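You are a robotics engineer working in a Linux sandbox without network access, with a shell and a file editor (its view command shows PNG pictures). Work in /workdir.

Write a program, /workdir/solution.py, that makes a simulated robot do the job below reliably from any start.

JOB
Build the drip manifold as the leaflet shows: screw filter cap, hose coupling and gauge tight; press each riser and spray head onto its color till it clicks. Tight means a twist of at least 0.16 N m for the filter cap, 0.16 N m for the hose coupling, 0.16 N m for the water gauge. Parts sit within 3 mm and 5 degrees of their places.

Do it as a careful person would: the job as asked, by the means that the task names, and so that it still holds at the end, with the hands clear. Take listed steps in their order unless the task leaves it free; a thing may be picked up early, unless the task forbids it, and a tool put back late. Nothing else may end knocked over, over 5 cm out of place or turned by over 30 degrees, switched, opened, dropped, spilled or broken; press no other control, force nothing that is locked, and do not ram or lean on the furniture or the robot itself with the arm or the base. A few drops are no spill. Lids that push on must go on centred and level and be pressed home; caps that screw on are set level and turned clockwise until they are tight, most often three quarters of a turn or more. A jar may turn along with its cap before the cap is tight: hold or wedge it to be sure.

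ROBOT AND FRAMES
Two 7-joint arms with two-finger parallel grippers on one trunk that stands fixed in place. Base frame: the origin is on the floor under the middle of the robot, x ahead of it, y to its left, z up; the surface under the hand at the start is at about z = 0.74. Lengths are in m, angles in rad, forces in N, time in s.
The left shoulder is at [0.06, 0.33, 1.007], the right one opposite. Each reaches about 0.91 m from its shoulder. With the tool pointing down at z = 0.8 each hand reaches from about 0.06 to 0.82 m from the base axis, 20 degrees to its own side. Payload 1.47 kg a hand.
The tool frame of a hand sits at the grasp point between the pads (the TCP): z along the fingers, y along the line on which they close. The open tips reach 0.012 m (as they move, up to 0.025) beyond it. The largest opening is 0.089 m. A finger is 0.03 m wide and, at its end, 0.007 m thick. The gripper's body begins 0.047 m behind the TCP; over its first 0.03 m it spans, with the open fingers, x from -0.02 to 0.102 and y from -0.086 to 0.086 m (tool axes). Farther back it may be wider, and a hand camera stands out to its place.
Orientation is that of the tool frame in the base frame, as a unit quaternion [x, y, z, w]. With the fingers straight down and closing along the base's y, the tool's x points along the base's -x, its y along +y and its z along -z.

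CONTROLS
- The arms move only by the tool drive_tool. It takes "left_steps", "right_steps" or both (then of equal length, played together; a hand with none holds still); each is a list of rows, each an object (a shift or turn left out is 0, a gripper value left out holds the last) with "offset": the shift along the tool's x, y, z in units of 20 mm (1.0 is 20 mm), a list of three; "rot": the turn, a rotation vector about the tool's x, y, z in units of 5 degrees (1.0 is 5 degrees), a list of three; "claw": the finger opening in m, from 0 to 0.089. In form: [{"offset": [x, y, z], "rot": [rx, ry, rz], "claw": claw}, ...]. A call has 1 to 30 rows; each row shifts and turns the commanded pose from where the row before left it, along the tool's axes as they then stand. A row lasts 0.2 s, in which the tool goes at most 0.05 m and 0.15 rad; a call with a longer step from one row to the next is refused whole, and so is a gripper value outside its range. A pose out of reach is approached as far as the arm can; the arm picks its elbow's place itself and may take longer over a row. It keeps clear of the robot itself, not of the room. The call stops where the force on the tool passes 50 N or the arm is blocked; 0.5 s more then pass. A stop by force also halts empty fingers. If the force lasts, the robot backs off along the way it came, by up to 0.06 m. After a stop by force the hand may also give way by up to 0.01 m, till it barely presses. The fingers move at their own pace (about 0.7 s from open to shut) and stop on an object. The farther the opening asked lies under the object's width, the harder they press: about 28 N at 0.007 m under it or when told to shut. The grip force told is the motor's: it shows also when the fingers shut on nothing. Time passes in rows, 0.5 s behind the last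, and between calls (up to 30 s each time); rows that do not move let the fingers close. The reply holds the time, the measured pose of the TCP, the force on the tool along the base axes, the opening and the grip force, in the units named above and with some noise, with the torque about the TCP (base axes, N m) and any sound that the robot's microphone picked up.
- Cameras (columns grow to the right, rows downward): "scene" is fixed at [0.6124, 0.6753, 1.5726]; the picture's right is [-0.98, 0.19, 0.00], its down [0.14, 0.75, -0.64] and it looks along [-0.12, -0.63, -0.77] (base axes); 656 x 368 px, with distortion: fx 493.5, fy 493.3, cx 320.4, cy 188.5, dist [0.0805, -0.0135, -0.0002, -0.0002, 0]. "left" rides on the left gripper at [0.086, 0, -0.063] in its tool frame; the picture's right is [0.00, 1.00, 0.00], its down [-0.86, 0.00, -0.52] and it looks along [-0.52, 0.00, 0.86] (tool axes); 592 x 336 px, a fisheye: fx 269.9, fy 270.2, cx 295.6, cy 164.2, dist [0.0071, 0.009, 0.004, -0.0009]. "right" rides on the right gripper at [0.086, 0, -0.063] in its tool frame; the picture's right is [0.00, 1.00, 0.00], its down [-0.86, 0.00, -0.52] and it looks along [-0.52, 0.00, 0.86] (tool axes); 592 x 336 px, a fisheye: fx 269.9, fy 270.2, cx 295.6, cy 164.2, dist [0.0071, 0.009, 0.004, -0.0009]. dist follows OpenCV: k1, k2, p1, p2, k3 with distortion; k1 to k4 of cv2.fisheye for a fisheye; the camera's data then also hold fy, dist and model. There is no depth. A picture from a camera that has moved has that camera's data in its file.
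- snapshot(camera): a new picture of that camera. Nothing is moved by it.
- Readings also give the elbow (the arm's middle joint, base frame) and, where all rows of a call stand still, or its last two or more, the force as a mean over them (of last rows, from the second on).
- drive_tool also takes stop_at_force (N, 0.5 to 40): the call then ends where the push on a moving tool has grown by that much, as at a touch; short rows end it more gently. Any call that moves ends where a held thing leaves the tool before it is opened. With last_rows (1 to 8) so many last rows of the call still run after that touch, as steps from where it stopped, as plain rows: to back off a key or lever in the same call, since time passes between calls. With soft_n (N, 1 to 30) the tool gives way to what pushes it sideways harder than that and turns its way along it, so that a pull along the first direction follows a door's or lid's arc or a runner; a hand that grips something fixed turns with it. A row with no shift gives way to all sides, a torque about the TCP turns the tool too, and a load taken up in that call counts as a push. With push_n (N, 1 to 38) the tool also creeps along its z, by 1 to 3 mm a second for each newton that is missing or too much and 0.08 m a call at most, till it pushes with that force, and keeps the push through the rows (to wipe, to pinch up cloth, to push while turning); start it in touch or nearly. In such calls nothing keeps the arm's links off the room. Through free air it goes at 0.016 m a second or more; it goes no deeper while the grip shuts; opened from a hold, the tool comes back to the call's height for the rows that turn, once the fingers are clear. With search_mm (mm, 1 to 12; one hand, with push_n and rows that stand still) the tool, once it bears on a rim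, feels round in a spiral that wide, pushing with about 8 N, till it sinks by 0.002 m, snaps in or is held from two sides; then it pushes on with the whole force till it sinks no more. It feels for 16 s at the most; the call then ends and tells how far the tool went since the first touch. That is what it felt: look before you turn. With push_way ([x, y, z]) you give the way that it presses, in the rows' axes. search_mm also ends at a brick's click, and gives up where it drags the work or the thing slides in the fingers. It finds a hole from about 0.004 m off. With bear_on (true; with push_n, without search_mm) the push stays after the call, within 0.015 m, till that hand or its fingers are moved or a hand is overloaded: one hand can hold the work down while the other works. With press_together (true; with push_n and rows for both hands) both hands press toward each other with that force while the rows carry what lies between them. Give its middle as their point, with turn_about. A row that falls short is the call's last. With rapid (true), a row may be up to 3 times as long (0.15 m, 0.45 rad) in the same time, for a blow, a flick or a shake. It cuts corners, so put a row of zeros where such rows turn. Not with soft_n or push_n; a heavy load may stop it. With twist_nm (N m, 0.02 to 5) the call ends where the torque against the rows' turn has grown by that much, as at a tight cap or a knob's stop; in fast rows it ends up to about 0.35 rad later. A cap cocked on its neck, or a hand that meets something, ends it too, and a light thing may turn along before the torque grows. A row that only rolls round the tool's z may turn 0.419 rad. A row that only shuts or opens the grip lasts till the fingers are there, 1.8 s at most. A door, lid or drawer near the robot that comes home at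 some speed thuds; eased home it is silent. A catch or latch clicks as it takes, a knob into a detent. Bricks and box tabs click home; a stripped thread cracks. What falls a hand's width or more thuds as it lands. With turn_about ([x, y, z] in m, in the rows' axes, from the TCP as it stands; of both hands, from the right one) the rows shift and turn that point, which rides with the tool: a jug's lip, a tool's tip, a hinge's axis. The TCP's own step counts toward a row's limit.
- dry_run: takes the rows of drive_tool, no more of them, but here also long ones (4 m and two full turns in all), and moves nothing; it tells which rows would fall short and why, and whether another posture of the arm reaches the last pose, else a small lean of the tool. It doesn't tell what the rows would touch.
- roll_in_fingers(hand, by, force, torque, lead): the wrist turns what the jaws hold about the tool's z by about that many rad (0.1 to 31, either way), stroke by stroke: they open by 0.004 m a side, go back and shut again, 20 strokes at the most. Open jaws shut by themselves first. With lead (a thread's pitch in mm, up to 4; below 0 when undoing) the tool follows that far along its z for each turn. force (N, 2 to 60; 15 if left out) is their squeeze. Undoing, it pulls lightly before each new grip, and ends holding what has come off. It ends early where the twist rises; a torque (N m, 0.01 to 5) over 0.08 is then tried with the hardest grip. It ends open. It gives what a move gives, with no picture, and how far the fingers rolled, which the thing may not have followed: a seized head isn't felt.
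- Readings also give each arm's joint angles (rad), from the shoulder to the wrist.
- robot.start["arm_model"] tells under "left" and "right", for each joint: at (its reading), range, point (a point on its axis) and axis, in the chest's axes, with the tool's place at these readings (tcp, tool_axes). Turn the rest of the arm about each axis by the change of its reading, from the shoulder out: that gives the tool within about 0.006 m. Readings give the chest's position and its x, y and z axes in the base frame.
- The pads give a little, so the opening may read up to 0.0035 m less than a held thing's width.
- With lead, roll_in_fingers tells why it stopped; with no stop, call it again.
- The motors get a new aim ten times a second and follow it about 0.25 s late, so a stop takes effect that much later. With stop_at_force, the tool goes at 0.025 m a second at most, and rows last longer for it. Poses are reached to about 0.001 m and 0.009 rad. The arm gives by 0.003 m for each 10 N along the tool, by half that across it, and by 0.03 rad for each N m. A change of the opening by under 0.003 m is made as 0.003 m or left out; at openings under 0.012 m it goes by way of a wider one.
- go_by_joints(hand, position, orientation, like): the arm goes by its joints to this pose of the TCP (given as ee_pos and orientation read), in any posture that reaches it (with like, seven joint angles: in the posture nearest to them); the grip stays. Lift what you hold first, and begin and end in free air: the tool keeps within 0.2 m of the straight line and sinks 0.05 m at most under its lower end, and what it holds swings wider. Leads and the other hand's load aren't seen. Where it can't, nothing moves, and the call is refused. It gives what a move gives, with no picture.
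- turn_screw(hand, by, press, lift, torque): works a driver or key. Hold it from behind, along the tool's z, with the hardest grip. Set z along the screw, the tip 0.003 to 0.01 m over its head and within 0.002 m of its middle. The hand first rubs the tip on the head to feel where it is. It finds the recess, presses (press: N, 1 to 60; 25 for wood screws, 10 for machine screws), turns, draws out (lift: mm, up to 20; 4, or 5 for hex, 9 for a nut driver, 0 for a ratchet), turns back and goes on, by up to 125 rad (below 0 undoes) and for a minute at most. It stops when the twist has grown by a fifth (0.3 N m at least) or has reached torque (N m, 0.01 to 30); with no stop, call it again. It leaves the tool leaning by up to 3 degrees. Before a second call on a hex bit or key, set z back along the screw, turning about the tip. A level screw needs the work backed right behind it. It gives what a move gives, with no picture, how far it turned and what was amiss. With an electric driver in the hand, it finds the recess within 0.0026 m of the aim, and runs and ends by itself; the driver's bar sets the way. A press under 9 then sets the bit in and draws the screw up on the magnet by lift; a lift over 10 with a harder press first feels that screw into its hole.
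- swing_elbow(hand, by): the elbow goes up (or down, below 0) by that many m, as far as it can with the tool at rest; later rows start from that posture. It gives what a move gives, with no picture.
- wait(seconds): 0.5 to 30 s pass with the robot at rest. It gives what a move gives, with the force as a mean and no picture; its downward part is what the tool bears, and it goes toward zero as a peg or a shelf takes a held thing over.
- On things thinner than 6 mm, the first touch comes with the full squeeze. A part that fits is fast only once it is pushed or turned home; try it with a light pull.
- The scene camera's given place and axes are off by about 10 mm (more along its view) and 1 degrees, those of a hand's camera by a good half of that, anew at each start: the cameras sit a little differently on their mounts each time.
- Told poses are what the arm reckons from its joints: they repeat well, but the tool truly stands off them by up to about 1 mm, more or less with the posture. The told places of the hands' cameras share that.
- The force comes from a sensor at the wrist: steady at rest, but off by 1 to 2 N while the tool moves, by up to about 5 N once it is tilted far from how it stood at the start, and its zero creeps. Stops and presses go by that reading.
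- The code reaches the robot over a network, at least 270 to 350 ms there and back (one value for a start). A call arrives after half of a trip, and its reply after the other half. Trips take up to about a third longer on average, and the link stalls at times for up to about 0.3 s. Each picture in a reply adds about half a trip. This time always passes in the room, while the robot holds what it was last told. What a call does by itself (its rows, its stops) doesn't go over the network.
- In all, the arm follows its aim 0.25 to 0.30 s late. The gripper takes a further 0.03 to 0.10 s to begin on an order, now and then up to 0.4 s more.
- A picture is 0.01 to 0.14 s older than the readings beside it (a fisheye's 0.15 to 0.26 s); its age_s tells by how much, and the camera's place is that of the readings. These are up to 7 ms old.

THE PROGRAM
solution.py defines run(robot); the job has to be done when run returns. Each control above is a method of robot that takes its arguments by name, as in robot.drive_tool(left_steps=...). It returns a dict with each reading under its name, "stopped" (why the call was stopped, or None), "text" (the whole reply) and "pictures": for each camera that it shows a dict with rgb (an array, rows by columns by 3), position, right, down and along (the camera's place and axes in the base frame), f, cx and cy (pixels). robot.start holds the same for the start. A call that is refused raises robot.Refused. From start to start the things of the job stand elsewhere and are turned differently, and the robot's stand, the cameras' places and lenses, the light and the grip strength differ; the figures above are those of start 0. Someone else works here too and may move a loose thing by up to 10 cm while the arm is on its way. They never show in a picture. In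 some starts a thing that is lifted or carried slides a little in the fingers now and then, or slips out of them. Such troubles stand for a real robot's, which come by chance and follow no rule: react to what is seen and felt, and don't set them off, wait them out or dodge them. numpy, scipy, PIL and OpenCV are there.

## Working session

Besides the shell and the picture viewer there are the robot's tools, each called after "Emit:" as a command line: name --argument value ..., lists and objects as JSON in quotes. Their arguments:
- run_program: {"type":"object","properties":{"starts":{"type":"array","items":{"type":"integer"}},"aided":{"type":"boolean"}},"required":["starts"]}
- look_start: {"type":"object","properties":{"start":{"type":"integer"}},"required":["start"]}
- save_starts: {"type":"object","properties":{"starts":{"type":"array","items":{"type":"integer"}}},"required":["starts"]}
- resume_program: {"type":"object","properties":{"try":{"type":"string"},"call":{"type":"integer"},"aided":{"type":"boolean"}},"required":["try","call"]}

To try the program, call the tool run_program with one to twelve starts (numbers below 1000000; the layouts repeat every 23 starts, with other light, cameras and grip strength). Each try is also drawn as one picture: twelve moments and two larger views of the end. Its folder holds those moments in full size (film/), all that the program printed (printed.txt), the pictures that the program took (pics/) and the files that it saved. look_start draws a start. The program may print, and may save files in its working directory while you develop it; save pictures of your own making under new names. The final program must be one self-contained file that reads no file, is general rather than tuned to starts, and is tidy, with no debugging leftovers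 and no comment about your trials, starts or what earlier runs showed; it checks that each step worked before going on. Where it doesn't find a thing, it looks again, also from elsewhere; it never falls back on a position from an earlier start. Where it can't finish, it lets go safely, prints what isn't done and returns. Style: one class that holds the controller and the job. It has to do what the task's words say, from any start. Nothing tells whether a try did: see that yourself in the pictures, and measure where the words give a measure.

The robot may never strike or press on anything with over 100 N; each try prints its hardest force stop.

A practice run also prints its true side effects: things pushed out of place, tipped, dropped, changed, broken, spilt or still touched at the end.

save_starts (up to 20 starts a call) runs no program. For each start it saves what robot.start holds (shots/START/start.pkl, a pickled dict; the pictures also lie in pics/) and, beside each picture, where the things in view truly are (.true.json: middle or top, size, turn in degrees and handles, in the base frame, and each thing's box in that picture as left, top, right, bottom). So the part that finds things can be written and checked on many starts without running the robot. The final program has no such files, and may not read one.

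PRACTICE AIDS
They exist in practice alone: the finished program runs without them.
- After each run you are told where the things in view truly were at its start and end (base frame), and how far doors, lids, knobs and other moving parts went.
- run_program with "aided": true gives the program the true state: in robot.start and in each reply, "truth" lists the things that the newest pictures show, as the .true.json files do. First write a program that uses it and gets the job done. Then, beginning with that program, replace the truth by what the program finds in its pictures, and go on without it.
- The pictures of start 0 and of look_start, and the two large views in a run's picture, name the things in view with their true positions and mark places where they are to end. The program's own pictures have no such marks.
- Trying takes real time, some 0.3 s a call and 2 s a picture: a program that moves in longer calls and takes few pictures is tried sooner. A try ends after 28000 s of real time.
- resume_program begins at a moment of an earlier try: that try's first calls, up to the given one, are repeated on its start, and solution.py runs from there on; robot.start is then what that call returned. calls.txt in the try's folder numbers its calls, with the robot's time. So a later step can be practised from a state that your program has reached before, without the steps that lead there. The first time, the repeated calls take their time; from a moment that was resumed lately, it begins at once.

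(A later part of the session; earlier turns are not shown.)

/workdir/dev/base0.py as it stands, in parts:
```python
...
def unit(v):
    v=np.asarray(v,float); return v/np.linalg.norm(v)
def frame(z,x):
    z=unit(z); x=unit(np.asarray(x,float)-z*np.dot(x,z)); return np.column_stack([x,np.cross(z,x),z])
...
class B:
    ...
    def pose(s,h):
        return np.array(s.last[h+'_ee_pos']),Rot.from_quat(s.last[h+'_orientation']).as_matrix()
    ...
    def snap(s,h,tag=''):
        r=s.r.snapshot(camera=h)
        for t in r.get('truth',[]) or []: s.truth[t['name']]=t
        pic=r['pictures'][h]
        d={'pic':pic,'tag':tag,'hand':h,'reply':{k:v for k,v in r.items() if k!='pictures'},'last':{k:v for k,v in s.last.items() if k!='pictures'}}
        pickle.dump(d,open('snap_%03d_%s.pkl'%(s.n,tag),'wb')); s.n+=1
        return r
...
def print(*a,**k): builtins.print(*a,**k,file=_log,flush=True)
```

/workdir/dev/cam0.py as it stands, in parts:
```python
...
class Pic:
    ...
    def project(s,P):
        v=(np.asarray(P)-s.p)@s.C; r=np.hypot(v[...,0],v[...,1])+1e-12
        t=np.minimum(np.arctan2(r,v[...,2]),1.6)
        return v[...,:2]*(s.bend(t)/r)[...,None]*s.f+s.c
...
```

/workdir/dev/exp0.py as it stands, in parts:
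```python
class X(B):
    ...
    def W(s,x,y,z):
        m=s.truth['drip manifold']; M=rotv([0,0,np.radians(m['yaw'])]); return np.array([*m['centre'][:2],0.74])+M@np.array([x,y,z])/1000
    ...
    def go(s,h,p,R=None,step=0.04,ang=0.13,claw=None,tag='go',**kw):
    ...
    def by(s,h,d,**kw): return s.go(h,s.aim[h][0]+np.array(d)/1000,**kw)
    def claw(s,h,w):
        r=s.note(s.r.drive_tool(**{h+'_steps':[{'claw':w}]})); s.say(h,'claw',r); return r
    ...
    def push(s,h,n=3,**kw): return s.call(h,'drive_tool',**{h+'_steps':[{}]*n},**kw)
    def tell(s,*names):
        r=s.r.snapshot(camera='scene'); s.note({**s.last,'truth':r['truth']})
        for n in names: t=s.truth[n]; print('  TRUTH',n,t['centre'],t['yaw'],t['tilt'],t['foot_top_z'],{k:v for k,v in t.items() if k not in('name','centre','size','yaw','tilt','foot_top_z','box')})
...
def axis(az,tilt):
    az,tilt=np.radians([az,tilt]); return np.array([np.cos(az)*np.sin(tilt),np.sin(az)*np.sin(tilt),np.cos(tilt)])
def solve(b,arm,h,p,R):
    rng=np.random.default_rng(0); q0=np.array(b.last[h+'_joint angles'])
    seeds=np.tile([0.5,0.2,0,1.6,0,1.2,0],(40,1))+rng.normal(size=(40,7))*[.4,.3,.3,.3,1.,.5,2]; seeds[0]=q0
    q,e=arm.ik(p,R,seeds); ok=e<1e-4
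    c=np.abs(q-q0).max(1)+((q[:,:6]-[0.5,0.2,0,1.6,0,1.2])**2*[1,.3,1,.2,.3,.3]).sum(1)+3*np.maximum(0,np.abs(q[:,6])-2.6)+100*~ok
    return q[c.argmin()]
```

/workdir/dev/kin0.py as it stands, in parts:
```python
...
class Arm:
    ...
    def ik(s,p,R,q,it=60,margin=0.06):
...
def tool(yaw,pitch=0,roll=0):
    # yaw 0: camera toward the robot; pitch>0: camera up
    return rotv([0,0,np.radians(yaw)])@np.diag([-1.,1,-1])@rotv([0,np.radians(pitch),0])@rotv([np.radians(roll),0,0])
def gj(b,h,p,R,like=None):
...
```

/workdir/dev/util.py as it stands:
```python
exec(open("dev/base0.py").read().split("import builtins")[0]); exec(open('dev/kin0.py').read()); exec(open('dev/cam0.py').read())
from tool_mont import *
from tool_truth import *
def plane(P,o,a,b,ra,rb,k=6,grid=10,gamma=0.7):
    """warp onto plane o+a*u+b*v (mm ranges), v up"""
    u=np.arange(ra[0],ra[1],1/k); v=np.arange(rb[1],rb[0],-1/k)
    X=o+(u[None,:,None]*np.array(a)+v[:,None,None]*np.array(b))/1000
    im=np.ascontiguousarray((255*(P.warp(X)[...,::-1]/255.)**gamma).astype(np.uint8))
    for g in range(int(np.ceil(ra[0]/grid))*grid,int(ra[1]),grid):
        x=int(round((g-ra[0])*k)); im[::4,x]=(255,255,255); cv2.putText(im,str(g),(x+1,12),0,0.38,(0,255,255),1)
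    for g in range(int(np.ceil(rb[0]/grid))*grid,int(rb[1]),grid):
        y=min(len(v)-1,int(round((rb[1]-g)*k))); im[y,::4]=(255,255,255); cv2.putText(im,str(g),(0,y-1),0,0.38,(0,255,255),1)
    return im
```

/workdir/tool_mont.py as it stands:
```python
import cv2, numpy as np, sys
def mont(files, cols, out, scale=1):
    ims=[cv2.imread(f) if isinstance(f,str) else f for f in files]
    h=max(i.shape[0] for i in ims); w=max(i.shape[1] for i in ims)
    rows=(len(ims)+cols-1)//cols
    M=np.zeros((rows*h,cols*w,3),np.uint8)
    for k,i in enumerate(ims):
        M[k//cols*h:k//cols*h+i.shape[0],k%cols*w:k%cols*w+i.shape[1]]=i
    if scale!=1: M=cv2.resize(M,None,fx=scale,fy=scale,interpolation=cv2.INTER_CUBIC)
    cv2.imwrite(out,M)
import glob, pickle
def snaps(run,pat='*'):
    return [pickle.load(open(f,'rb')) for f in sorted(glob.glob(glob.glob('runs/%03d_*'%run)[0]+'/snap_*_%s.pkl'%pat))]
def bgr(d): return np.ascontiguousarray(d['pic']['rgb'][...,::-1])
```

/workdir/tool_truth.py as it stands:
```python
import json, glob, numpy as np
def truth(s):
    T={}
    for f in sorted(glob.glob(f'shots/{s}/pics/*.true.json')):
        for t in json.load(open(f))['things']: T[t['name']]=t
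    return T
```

```bash
cd /workdir; sed -n '22,42p' runs/012_start13/log.txt | cut -c1-330; grep -n "gj\|REFUSED\|dq" runs/010_start13/log.txt | cut -c1-250 | head -30
```

```text
  TRUTH green riser [0.605, -0.113, 0.838] -83.0 0 [0.79, 0.886] {}
  TRUTH drip manifold [0.605, 0.001, 0.78] -90.0 0 [0.74, 0.82] {}
claw right t 26.6 [ 605.6 -113.6  126.7] e [ 0.7 -0.4 -0.7] [-0.2  0.1 -0.1] F [-0.3, 0.2, -0.3] T [-0.03, -0.04, 0.0] w 0.0297 0.0 j7 -2.253 
gj right [ 0.606 -0.114  0.927] err [-0.3  0.1 -0.5] [0.06 0.22 0.  ] t 28.6 [0.412, 0.417, -0.04, 1.611, 0.019, 1.105, -2.248] [ 0.42  0.42 -0.05  1.61  0.02  1.1  -2.25] None
   dq 0.14 dt 2.0
  TRUTH green riser [0.604, -0.113, 0.838] -83.0 0 [0.79, 0.886] {}
REFUSED it found no way there; nothing moved
go right t 32.3 [501.1  -5.6 223.8] e [ 14.5 -16.   -6.5] [-1.  -5.6 -4. ] F [-0.1, 0.0, -0.2] T [-0.01, 0.01, 0.01] w 0.0297 0.1 j7 -2.489 
claw right t 33.4 [501.  -6. 224.] e [ 14.4 -16.4  -6.3] [-1.  -5.5 -4. ] F [-0.4, -0.1, -0.1] T [0.0, -0.02, -0.01] w 0.0336 0.1 j7 -2.487 
go right t 35.4 [518.  -10.   56.4] e [ 31.4 -20.4  -3.9] [-1.  -5.5 -4. ] F [0.0, 0.1, 0.2] T [-0.01, -0.01, 0.0] w 0.0336 0.1 j7 -2.613 
go right t 38.5 [521.8 -10.8  29.1] e [ 35.2 -21.2  -1.2] [-0.9 -6.  -4.5] F [1.3, -1.1, 0.4] T [0.03, 0.02, -0.11] w 0.0336 0.0 j7 -2.62 ["stopped in row 7 (right hand): the force on the tool changed by as much as was asked; the commanded pose now lies on the row's line, as far along as the tool got"]
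claw right t 40.0 [521.4 -10.8  29.6] e [-0.4  0.   0.5] [-0.1  0.5  0.1] F [1.3, -1.6, 0.8] T [0.05, -0.07, -0.17] w 0.0 22.7 j7 -2.62 
go right t 42.3 [486.2  11.6 230.6] e [-0.4  1.2  0.3] [-0.3  0.1  0.1] F [-0.2, 0.0, -0.7] T [0.0, 0.03, 0.0] w 0.0 22.9 j7 -2.435 
  TRUTH green spray head [0.482, 0.01, 0.748] 5.0 90 [0.74, 0.757] {}
gj right [ 0.582 -0.114  0.975] err [-0.7 -0.4 -0.9] [ 0.09 -0.03 -0.21] t 46.1 [0.382, 0.003, 0.016, 2.262, -1.148, 0.307, -1.719] [ 0.44  0.   -0.04  2.26 -1.13  0.31 -1.74] None
   dq 1.83 dt 3.8
go right t 47.4 [ 582.2 -113.4  165.8] e [0.5 0.1 0.7] [ 0.1 -0.2  0.1] F [-0.1, 0.4, -0.1] T [-0.04, -0.05, -0.04] w 0.0 22.1 j7 -1.319 
  TRUTH green spray head [0.482, 0.01, 0.748] 5.0 90 [0.74, 0.757] {}
  TRUTH green riser [0.604, -0.113, 0.838] -83.0 0 [0.79, 0.886] {}
drive_tool right t 50.6 [ 581.8 -113.7  159.2] e [ 0.1 -0.2 -5.9] [ 0.1 -0.4  0.1] F [-2.2, -1.0, 5.5] T [-0.03, -0.08, -0.04] w 0.0 21.6 j7 -1.267 
  TRUTH green spray head [0.482, 0.01, 0.748] 5.0 90 [0.74, 0.757] {}
3:gj right [ 0.605 -0.039  0.97 ] err [ 0.  -0.4 -0.1] [-0.08  0.14  0.2 ] t 131.9 [0.215, 0.552, 0.391, 1.319, -0.206, 1.314, -2.016] None None
48:gj right [0.487 0.01  0.89 ] err [-0.4  0.3 -0.3] [0.08 0.23 0.3 ] t 206.4 [0.379, 1.222, 0.546, 0.49, -0.059, 2.157, -2.484] None None
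54:gj right [ 0.591 -0.142  0.898] err [ 3.3  7.6 13.6] [ 0.05 -1.16  0.77] t 220.1 [-0.056, 0.161, 0.386, 2.224, -1.656, 0.267, -1.307] None None
68:gj left [0.611 0.291 0.893] err [ 0.1  0.2 -0. ] [ 0.18  0.02 -0.2 ] t 245.8 [-0.471, 0.752, 0.328, 1.396, 0.574, 1.546, -2.232] None None
75:gj left [0.576 0.146 0.921] err [-0.4 -0.4  0. ] [-0.08 -0.22 -0.07] t 265.2 [1.641, 0.332, -1.194, 2.22, 2.33, 0.094, 1.155] None None
84:gj left [0.644 0.141 0.94 ] err [-0.4 -0.5  0.1] [0.2  0.11 0.  ] t 278.6 [1.014, 0.787, -1.073, 1.379, 0.686, 1.374, 0.986] None None
```

```bash
cd /workdir
cat > /tmp/a.py <<'E'
exec(open('dev/util.py').read())
S=snaps(6); print([d['tag'] for d in S])
mont([bgr(d) for d in S[:12]],3,'v/a.png',1.0)
E
./py /tmp/a.py
```

```text
['cal', 'cal', 'cal', 'cal', 'cal', 'cal', 'cal', 'cal', 'cal', 'cal', 'far', 'filtercap', 'filtercap', 'filtercap', 'far', 'far', 'hosecoupling', 'hosecoupling', 'hosecoupling', 'far', 'far', 'watergauge', 'watergauge', 'watergauge', 'far', 'far', 'filterscreen', 'far', 'far', 'redsprayhead', 'redsprayhead', 'redsprayhead', 'far', 'far', 'greensprayhead', 'greensprayhead', 'greensprayhead', 'far', 'far', 'redriser', 'redriser', 'redriser', 'far']
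```

View /workdir/v/a.png

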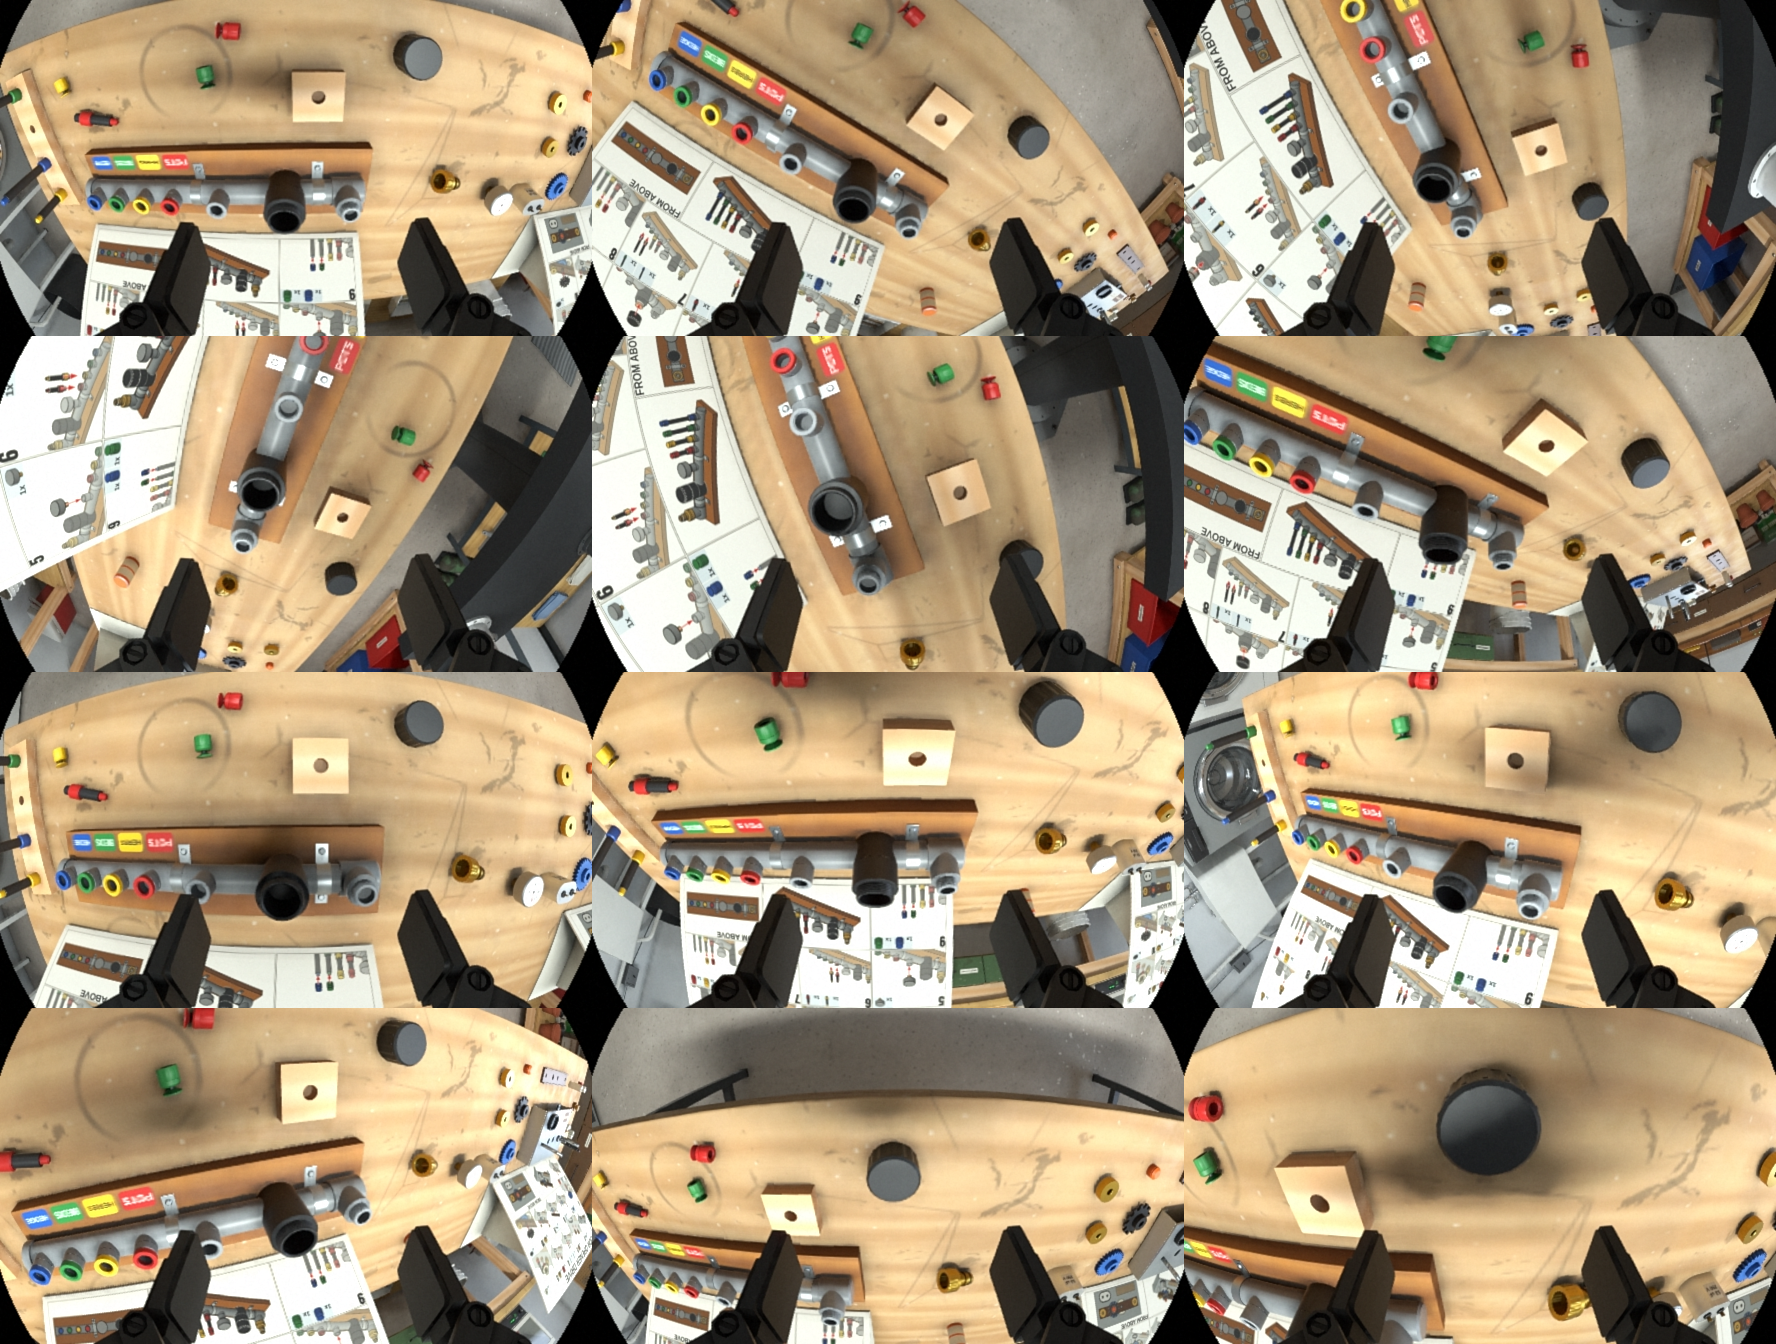

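```bash
cd /workdir; cat > /tmp/a.py <<'E'
exec(open('dev/util.py').read())
S=snaps(6); T=truth(13); ims=[]
names={n.replace(' ',''):n for n in T}
for d in S:
    if d['tag'] in names:
        P=Pic(d['pic'],np.load('/tmp/m13.npy' if d['hand']=='right' else '/tmp/m13l.npy'))
        u=P.project(np.array(T[names[d['tag']]]['centre'])); r=40 if 'head' in d['tag'] else 70
        ims.append(cv2.resize(cv2.getRectSubPix(bgr(d),(2*r,2*r),tuple(map(float,u))),(280,280),interpolation=cv2.INTER_CUBIC))
mont(ims,6,'v/a.png',1.0)
E
./py /tmp/a.py
```

```text
(no output)
```

View /workdir/v/a.png

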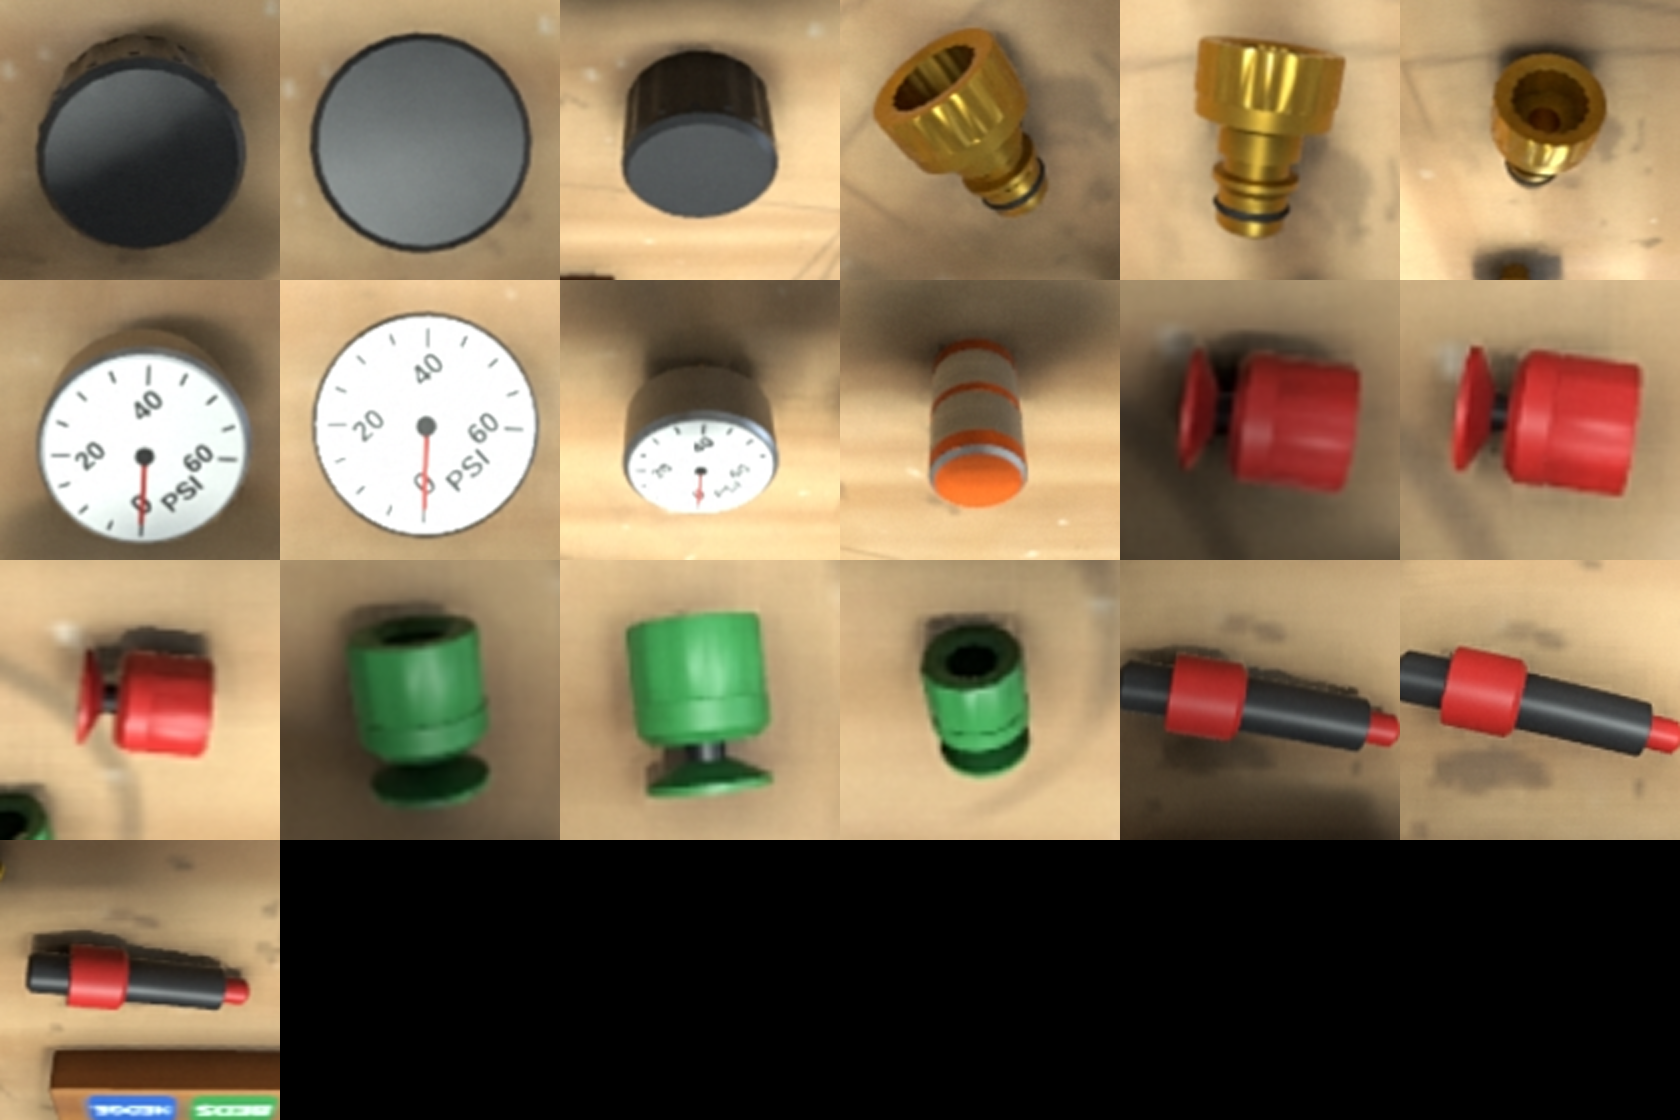

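```bash
cd /workdir; cat dev/base0.py dev/kin0.py dev/exp0.py > solution.py; cat >> solution.py <<'E'
def held(o,a,n,g,sc,D):
    g=np.radians(g); a=unit(a); n=unit(n-a*(a@n))
    z=-a*np.cos(g)+n*abs(np.sin(g)); x=a*np.sin(g)+n*np.cos(g)*np.sign(g)
    return o+(a*sc+n*D-25*z)/1000, frame(z,x)
def run(robot):
    b=X(robot); W=b.W; h='right'; Z=np.array([0,0,1e-3]); UP=np.array([0,0,1.]); A=Arm(robot.start,h)
    k=int(round(robot.start['right_ee_pos'][0]*1e4))%3; print('variant',k)
    def C(n): return np.array([*b.truth[n]['centre'][:2],0.74])
    def jump(p,R,like=None):
        t=b.last['time']; q0=np.array(b.last[h+'_joint angles']); q=solve(b,A,h,p,R) if like is None else like
        if gj(b,h,p,R,q): b.aim[h]=(np.array(p),R); print('   dq',np.round(np.abs(q-q0).max(),2),'dt',round(b.last['time']-t,1))
        else: b.go(h,p,R)
    def way(): return (b.aim[h][1].T@-UP).tolist()
    def resync(d):
        p,R=b.pose(h); q,e=A.ik(p+d,R,b.last[h+'_joint angles']); jump(p+d,R,q[0])
    b.by('left',[-100,200,50])
    off=[(1.5,0),(0,1.5),(0,0)][k]
    for name,x,dx,dy,g in (('green riser',113.5,0,0,60),('yellow riser',76.5,0,0,50)):
        c=C(name); R=tool(-30,0)
        jump(c+Z*230,R); b.claw(h,0.03); b.go(h,c+Z*(25+g),step=0.03); b.claw(h,0.0); b.by(h,[0,0,130],step=0.03)
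        jump(W(x,0,250),R); b.go(h,W(x+dx,dy,62+18+g+3))
        for f in (10,32):
            b.push(h,8,push_n=f,soft_n=1)
        b.claw(h,0.03); resync(Z*80); b.tell(name)
    for col,az,dx,dy,L,g in (('yellow',15,*off,81,90),('green',5,*off,96,80)):
        name=col+' spray head'; b.tell(name); az=b.truth[name]['yaw']
        a=axis(az,90); o=np.array(b.truth[name]['centre'])-a*0.0105; o[2]=0.7485
        p,R=held(o,a,-UP,g,12,8 if g==90 else 5.5)
        jump(p+Z*200,R); b.claw(h,0.03); b.go(h,p+Z*30); b.snap(h,'h'); b.go(h,p-Z*3,step=0.005,stop_at_force=3); b.by(h,[0,0,1.5]); b.claw(h,0); pp,RR=b.pose(h); b.snap(h,'h'); b.by(h,[0,0,200],step=0.03); b.tell(name); b.snap(h,'h')
        ot=RR.T@(o-pp); ot[1]=0; print('in hand',ot*1000)
        t=b.truth[col+' riser']; top=np.array([*t['centre'][:2],0.74+0.05+L/1000])
        _,R=held(top,UP,np.array([1.,0.2,0]),g,12,7); p=top+Z*4+[dx/1000,dy/1000,0]-R@ot
        jump(p+Z*70,R); b.go(h,p+Z*10); b.snap(h,'h'); b.go(h,p); b.snap(h,'h'); b.tell(name,col+' riser')
        for f in ((4,8) if col=='yellow' else (4,8,16,32)):
            b.push(h,6,push_n=f,soft_n=1,push_way=way()); b.tell(name,'drip manifold')
        b.snap(h,'h'); b.claw(h,0.03); resync(np.array([-.04,0,.06])); b.tell(name); b.snap(h,'h')
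        c=C(name); jump(c+Z*240,tool(-30,0)); b.claw(h,0); b.go(h,c+Z*(50+L+20+25+4))
        b.push(h,10,push_n=10,soft_n=1); b.tell(name); 
        b.push(h,10,push_n=35,soft_n=1); b.tell(name); 
        resync(Z*40); b.by(h,[0,0,20]); b.tell(name,'drip manifold')
E
```

```text
(no output)
```

Emit:
run_program --starts '[13,36]' --aided true

```text
start 13: the program ran to its end; ended at 164 s after 103 calls; force stops 0; side effects: none; picture: runs/013_start13/film.png
truly, at the start (base frame, m): drip manifold middle [0.605, 0.001, 0.78], turned -90.0 degrees; filter screen middle [0.764, 0.319, 0.763], turned -133.0 degrees; filter cap middle [0.46, 0.218, 0.754], turned 80.0 degrees; hose coupling middle [0.612, 0.294, 0.753], turned 72.0 degrees; water gauge middle [0.637, 0.386, 0.759], turned 133.0 degrees; red riser middle [0.517, -0.145, 0.748], turned 145.0 degrees; red spray head middle [0.439, 0.036, 0.748], turned -99.0 degrees; yellow riser middle [0.623, -0.26, 0.787], turned -85.0 degrees; yellow spray head middle [0.47, -0.189, 0.748], turned 15.0 degrees; green riser middle [0.462, -0.275, 0.795], turned -85.0 degrees; green spray head middle [0.482, 0.01, 0.748], turned 5.0 degrees; blue riser middle [0.569, -0.265, 0.802], turned -85.0 degrees; blue spray head middle [0.806, -0.278, 0.748], turned -143.0 degrees; gauge block middle [0.505, 0.12, 0.748], turned -90.0 degrees; riser block middle [0.542, -0.268, 0.749], turned -85.0 degrees; manifold leaflet middle [0.794, -0.027, 0.873], turned -90.0 degrees
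truly, at the end (base frame, m): drip manifold middle [0.605, 0.0, 0.78], turned -90.0 degrees; filter screen middle [0.764, 0.319, 0.763], turned -133.0 degrees; filter cap middle [0.46, 0.218, 0.754], turned 80.0 degrees; hose coupling middle [0.612, 0.294, 0.753], turned 72.0 degrees; water gauge middle [0.637, 0.386, 0.759], turned 133.0 degrees; red riser middle [0.517, -0.145, 0.748], turned 145.0 degrees; red spray head middle [0.439, 0.036, 0.748], turned -99.0 degrees; yellow riser middle [0.605, -0.077, 0.831], turned -84.0 degrees; yellow spray head middle [0.605, -0.077, 0.873], turned -169.0 degrees; green riser middle [0.605, -0.114, 0.838], turned -84.0 degrees; green spray head middle [0.605, -0.114, 0.888], turned -170.0 degrees; blue riser middle [0.568, -0.265, 0.802], turned -85.0 degrees; manifold leaflet middle [0.794, -0.027, 0.873], turned -90.0 degrees; riser block middle [0.541, -0.268, 0.749], turned -85.0 degrees; gauge block middle [0.505, 0.12, 0.748], turned -90.0 degrees; thumb nut middle [0.49, 0.463, 0.747], turned -90.0 degrees

start 36: the program ran to its end; ended at 162 s after 103 calls; force stops 0; side effects: none; picture: runs/013_start36/film.png
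truly, at the start (base frame, m): drip manifold middle [0.605, 0.001, 0.78], turned -90.0 degrees; filter screen middle [0.764, 0.319, 0.763], turned -133.0 degrees; filter cap middle [0.46, 0.218, 0.754], turned 80.0 degrees; hose coupling middle [0.612, 0.294, 0.753], turned 72.0 degrees; water gauge middle [0.637, 0.386, 0.759], turned 133.0 degrees; red riser middle [0.517, -0.145, 0.748], turned 145.0 degrees; red spray head middle [0.439, 0.036, 0.748], turned -99.0 degrees; yellow riser middle [0.623, -0.26, 0.787], turned -85.0 degrees; yellow spray head middle [0.47, -0.189, 0.748], turned 15.0 degrees; green riser middle [0.462, -0.275, 0.795], turned -85.0 degrees; green spray head middle [0.482, 0.01, 0.748], turned 5.0 degrees; blue riser middle [0.569, -0.265, 0.802], turned -85.0 degrees; blue spray head middle [0.806, -0.278, 0.748], turned -143.0 degrees; riser block middle [0.542, -0.268, 0.749], turned -85.0 degrees; gauge block middle [0.505, 0.12, 0.748], turned -90.0 degrees; manifold leaflet middle [0.794, -0.027, 0.873], turned -90.0 degrees
truly, at the end (base frame, m): drip manifold middle [0.605, 0.0, 0.78], turned -90.0 degrees; filter screen middle [0.764, 0.319, 0.763], turned -133.0 degrees; filter cap middle [0.46, 0.218, 0.754], turned 80.0 degrees; hose coupling middle [0.612, 0.294, 0.753], turned 72.0 degrees; water gauge middle [0.637, 0.386, 0.759], turned 133.0 degrees; red riser middle [0.517, -0.145, 0.748], turned 145.0 degrees; red spray head middle [0.439, 0.036, 0.748], turned -99.0 degrees; yellow riser middle [0.605, -0.077, 0.831], turned -83.0 degrees; yellow spray head middle [0.605, -0.077, 0.873], turned -169.0 degrees; green riser middle [0.605, -0.114, 0.838], turned -82.0 degrees; green spray head middle [0.605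, -0.114, 0.888], turned -170.0 degrees; blue riser middle [0.569, -0.265, 0.803], turned -85.0 degrees; manifold leaflet middle [0.794, -0.027, 0.873], turned -90.0 degrees; riser block middle [0.542, -0.268, 0.749], turned -85.0 degrees; gauge block middle [0.505, 0.12, 0.748], turned -90.0 degrees; thumb nut middle [0.49, 0.463, 0.747], turned -90.0 degrees
```

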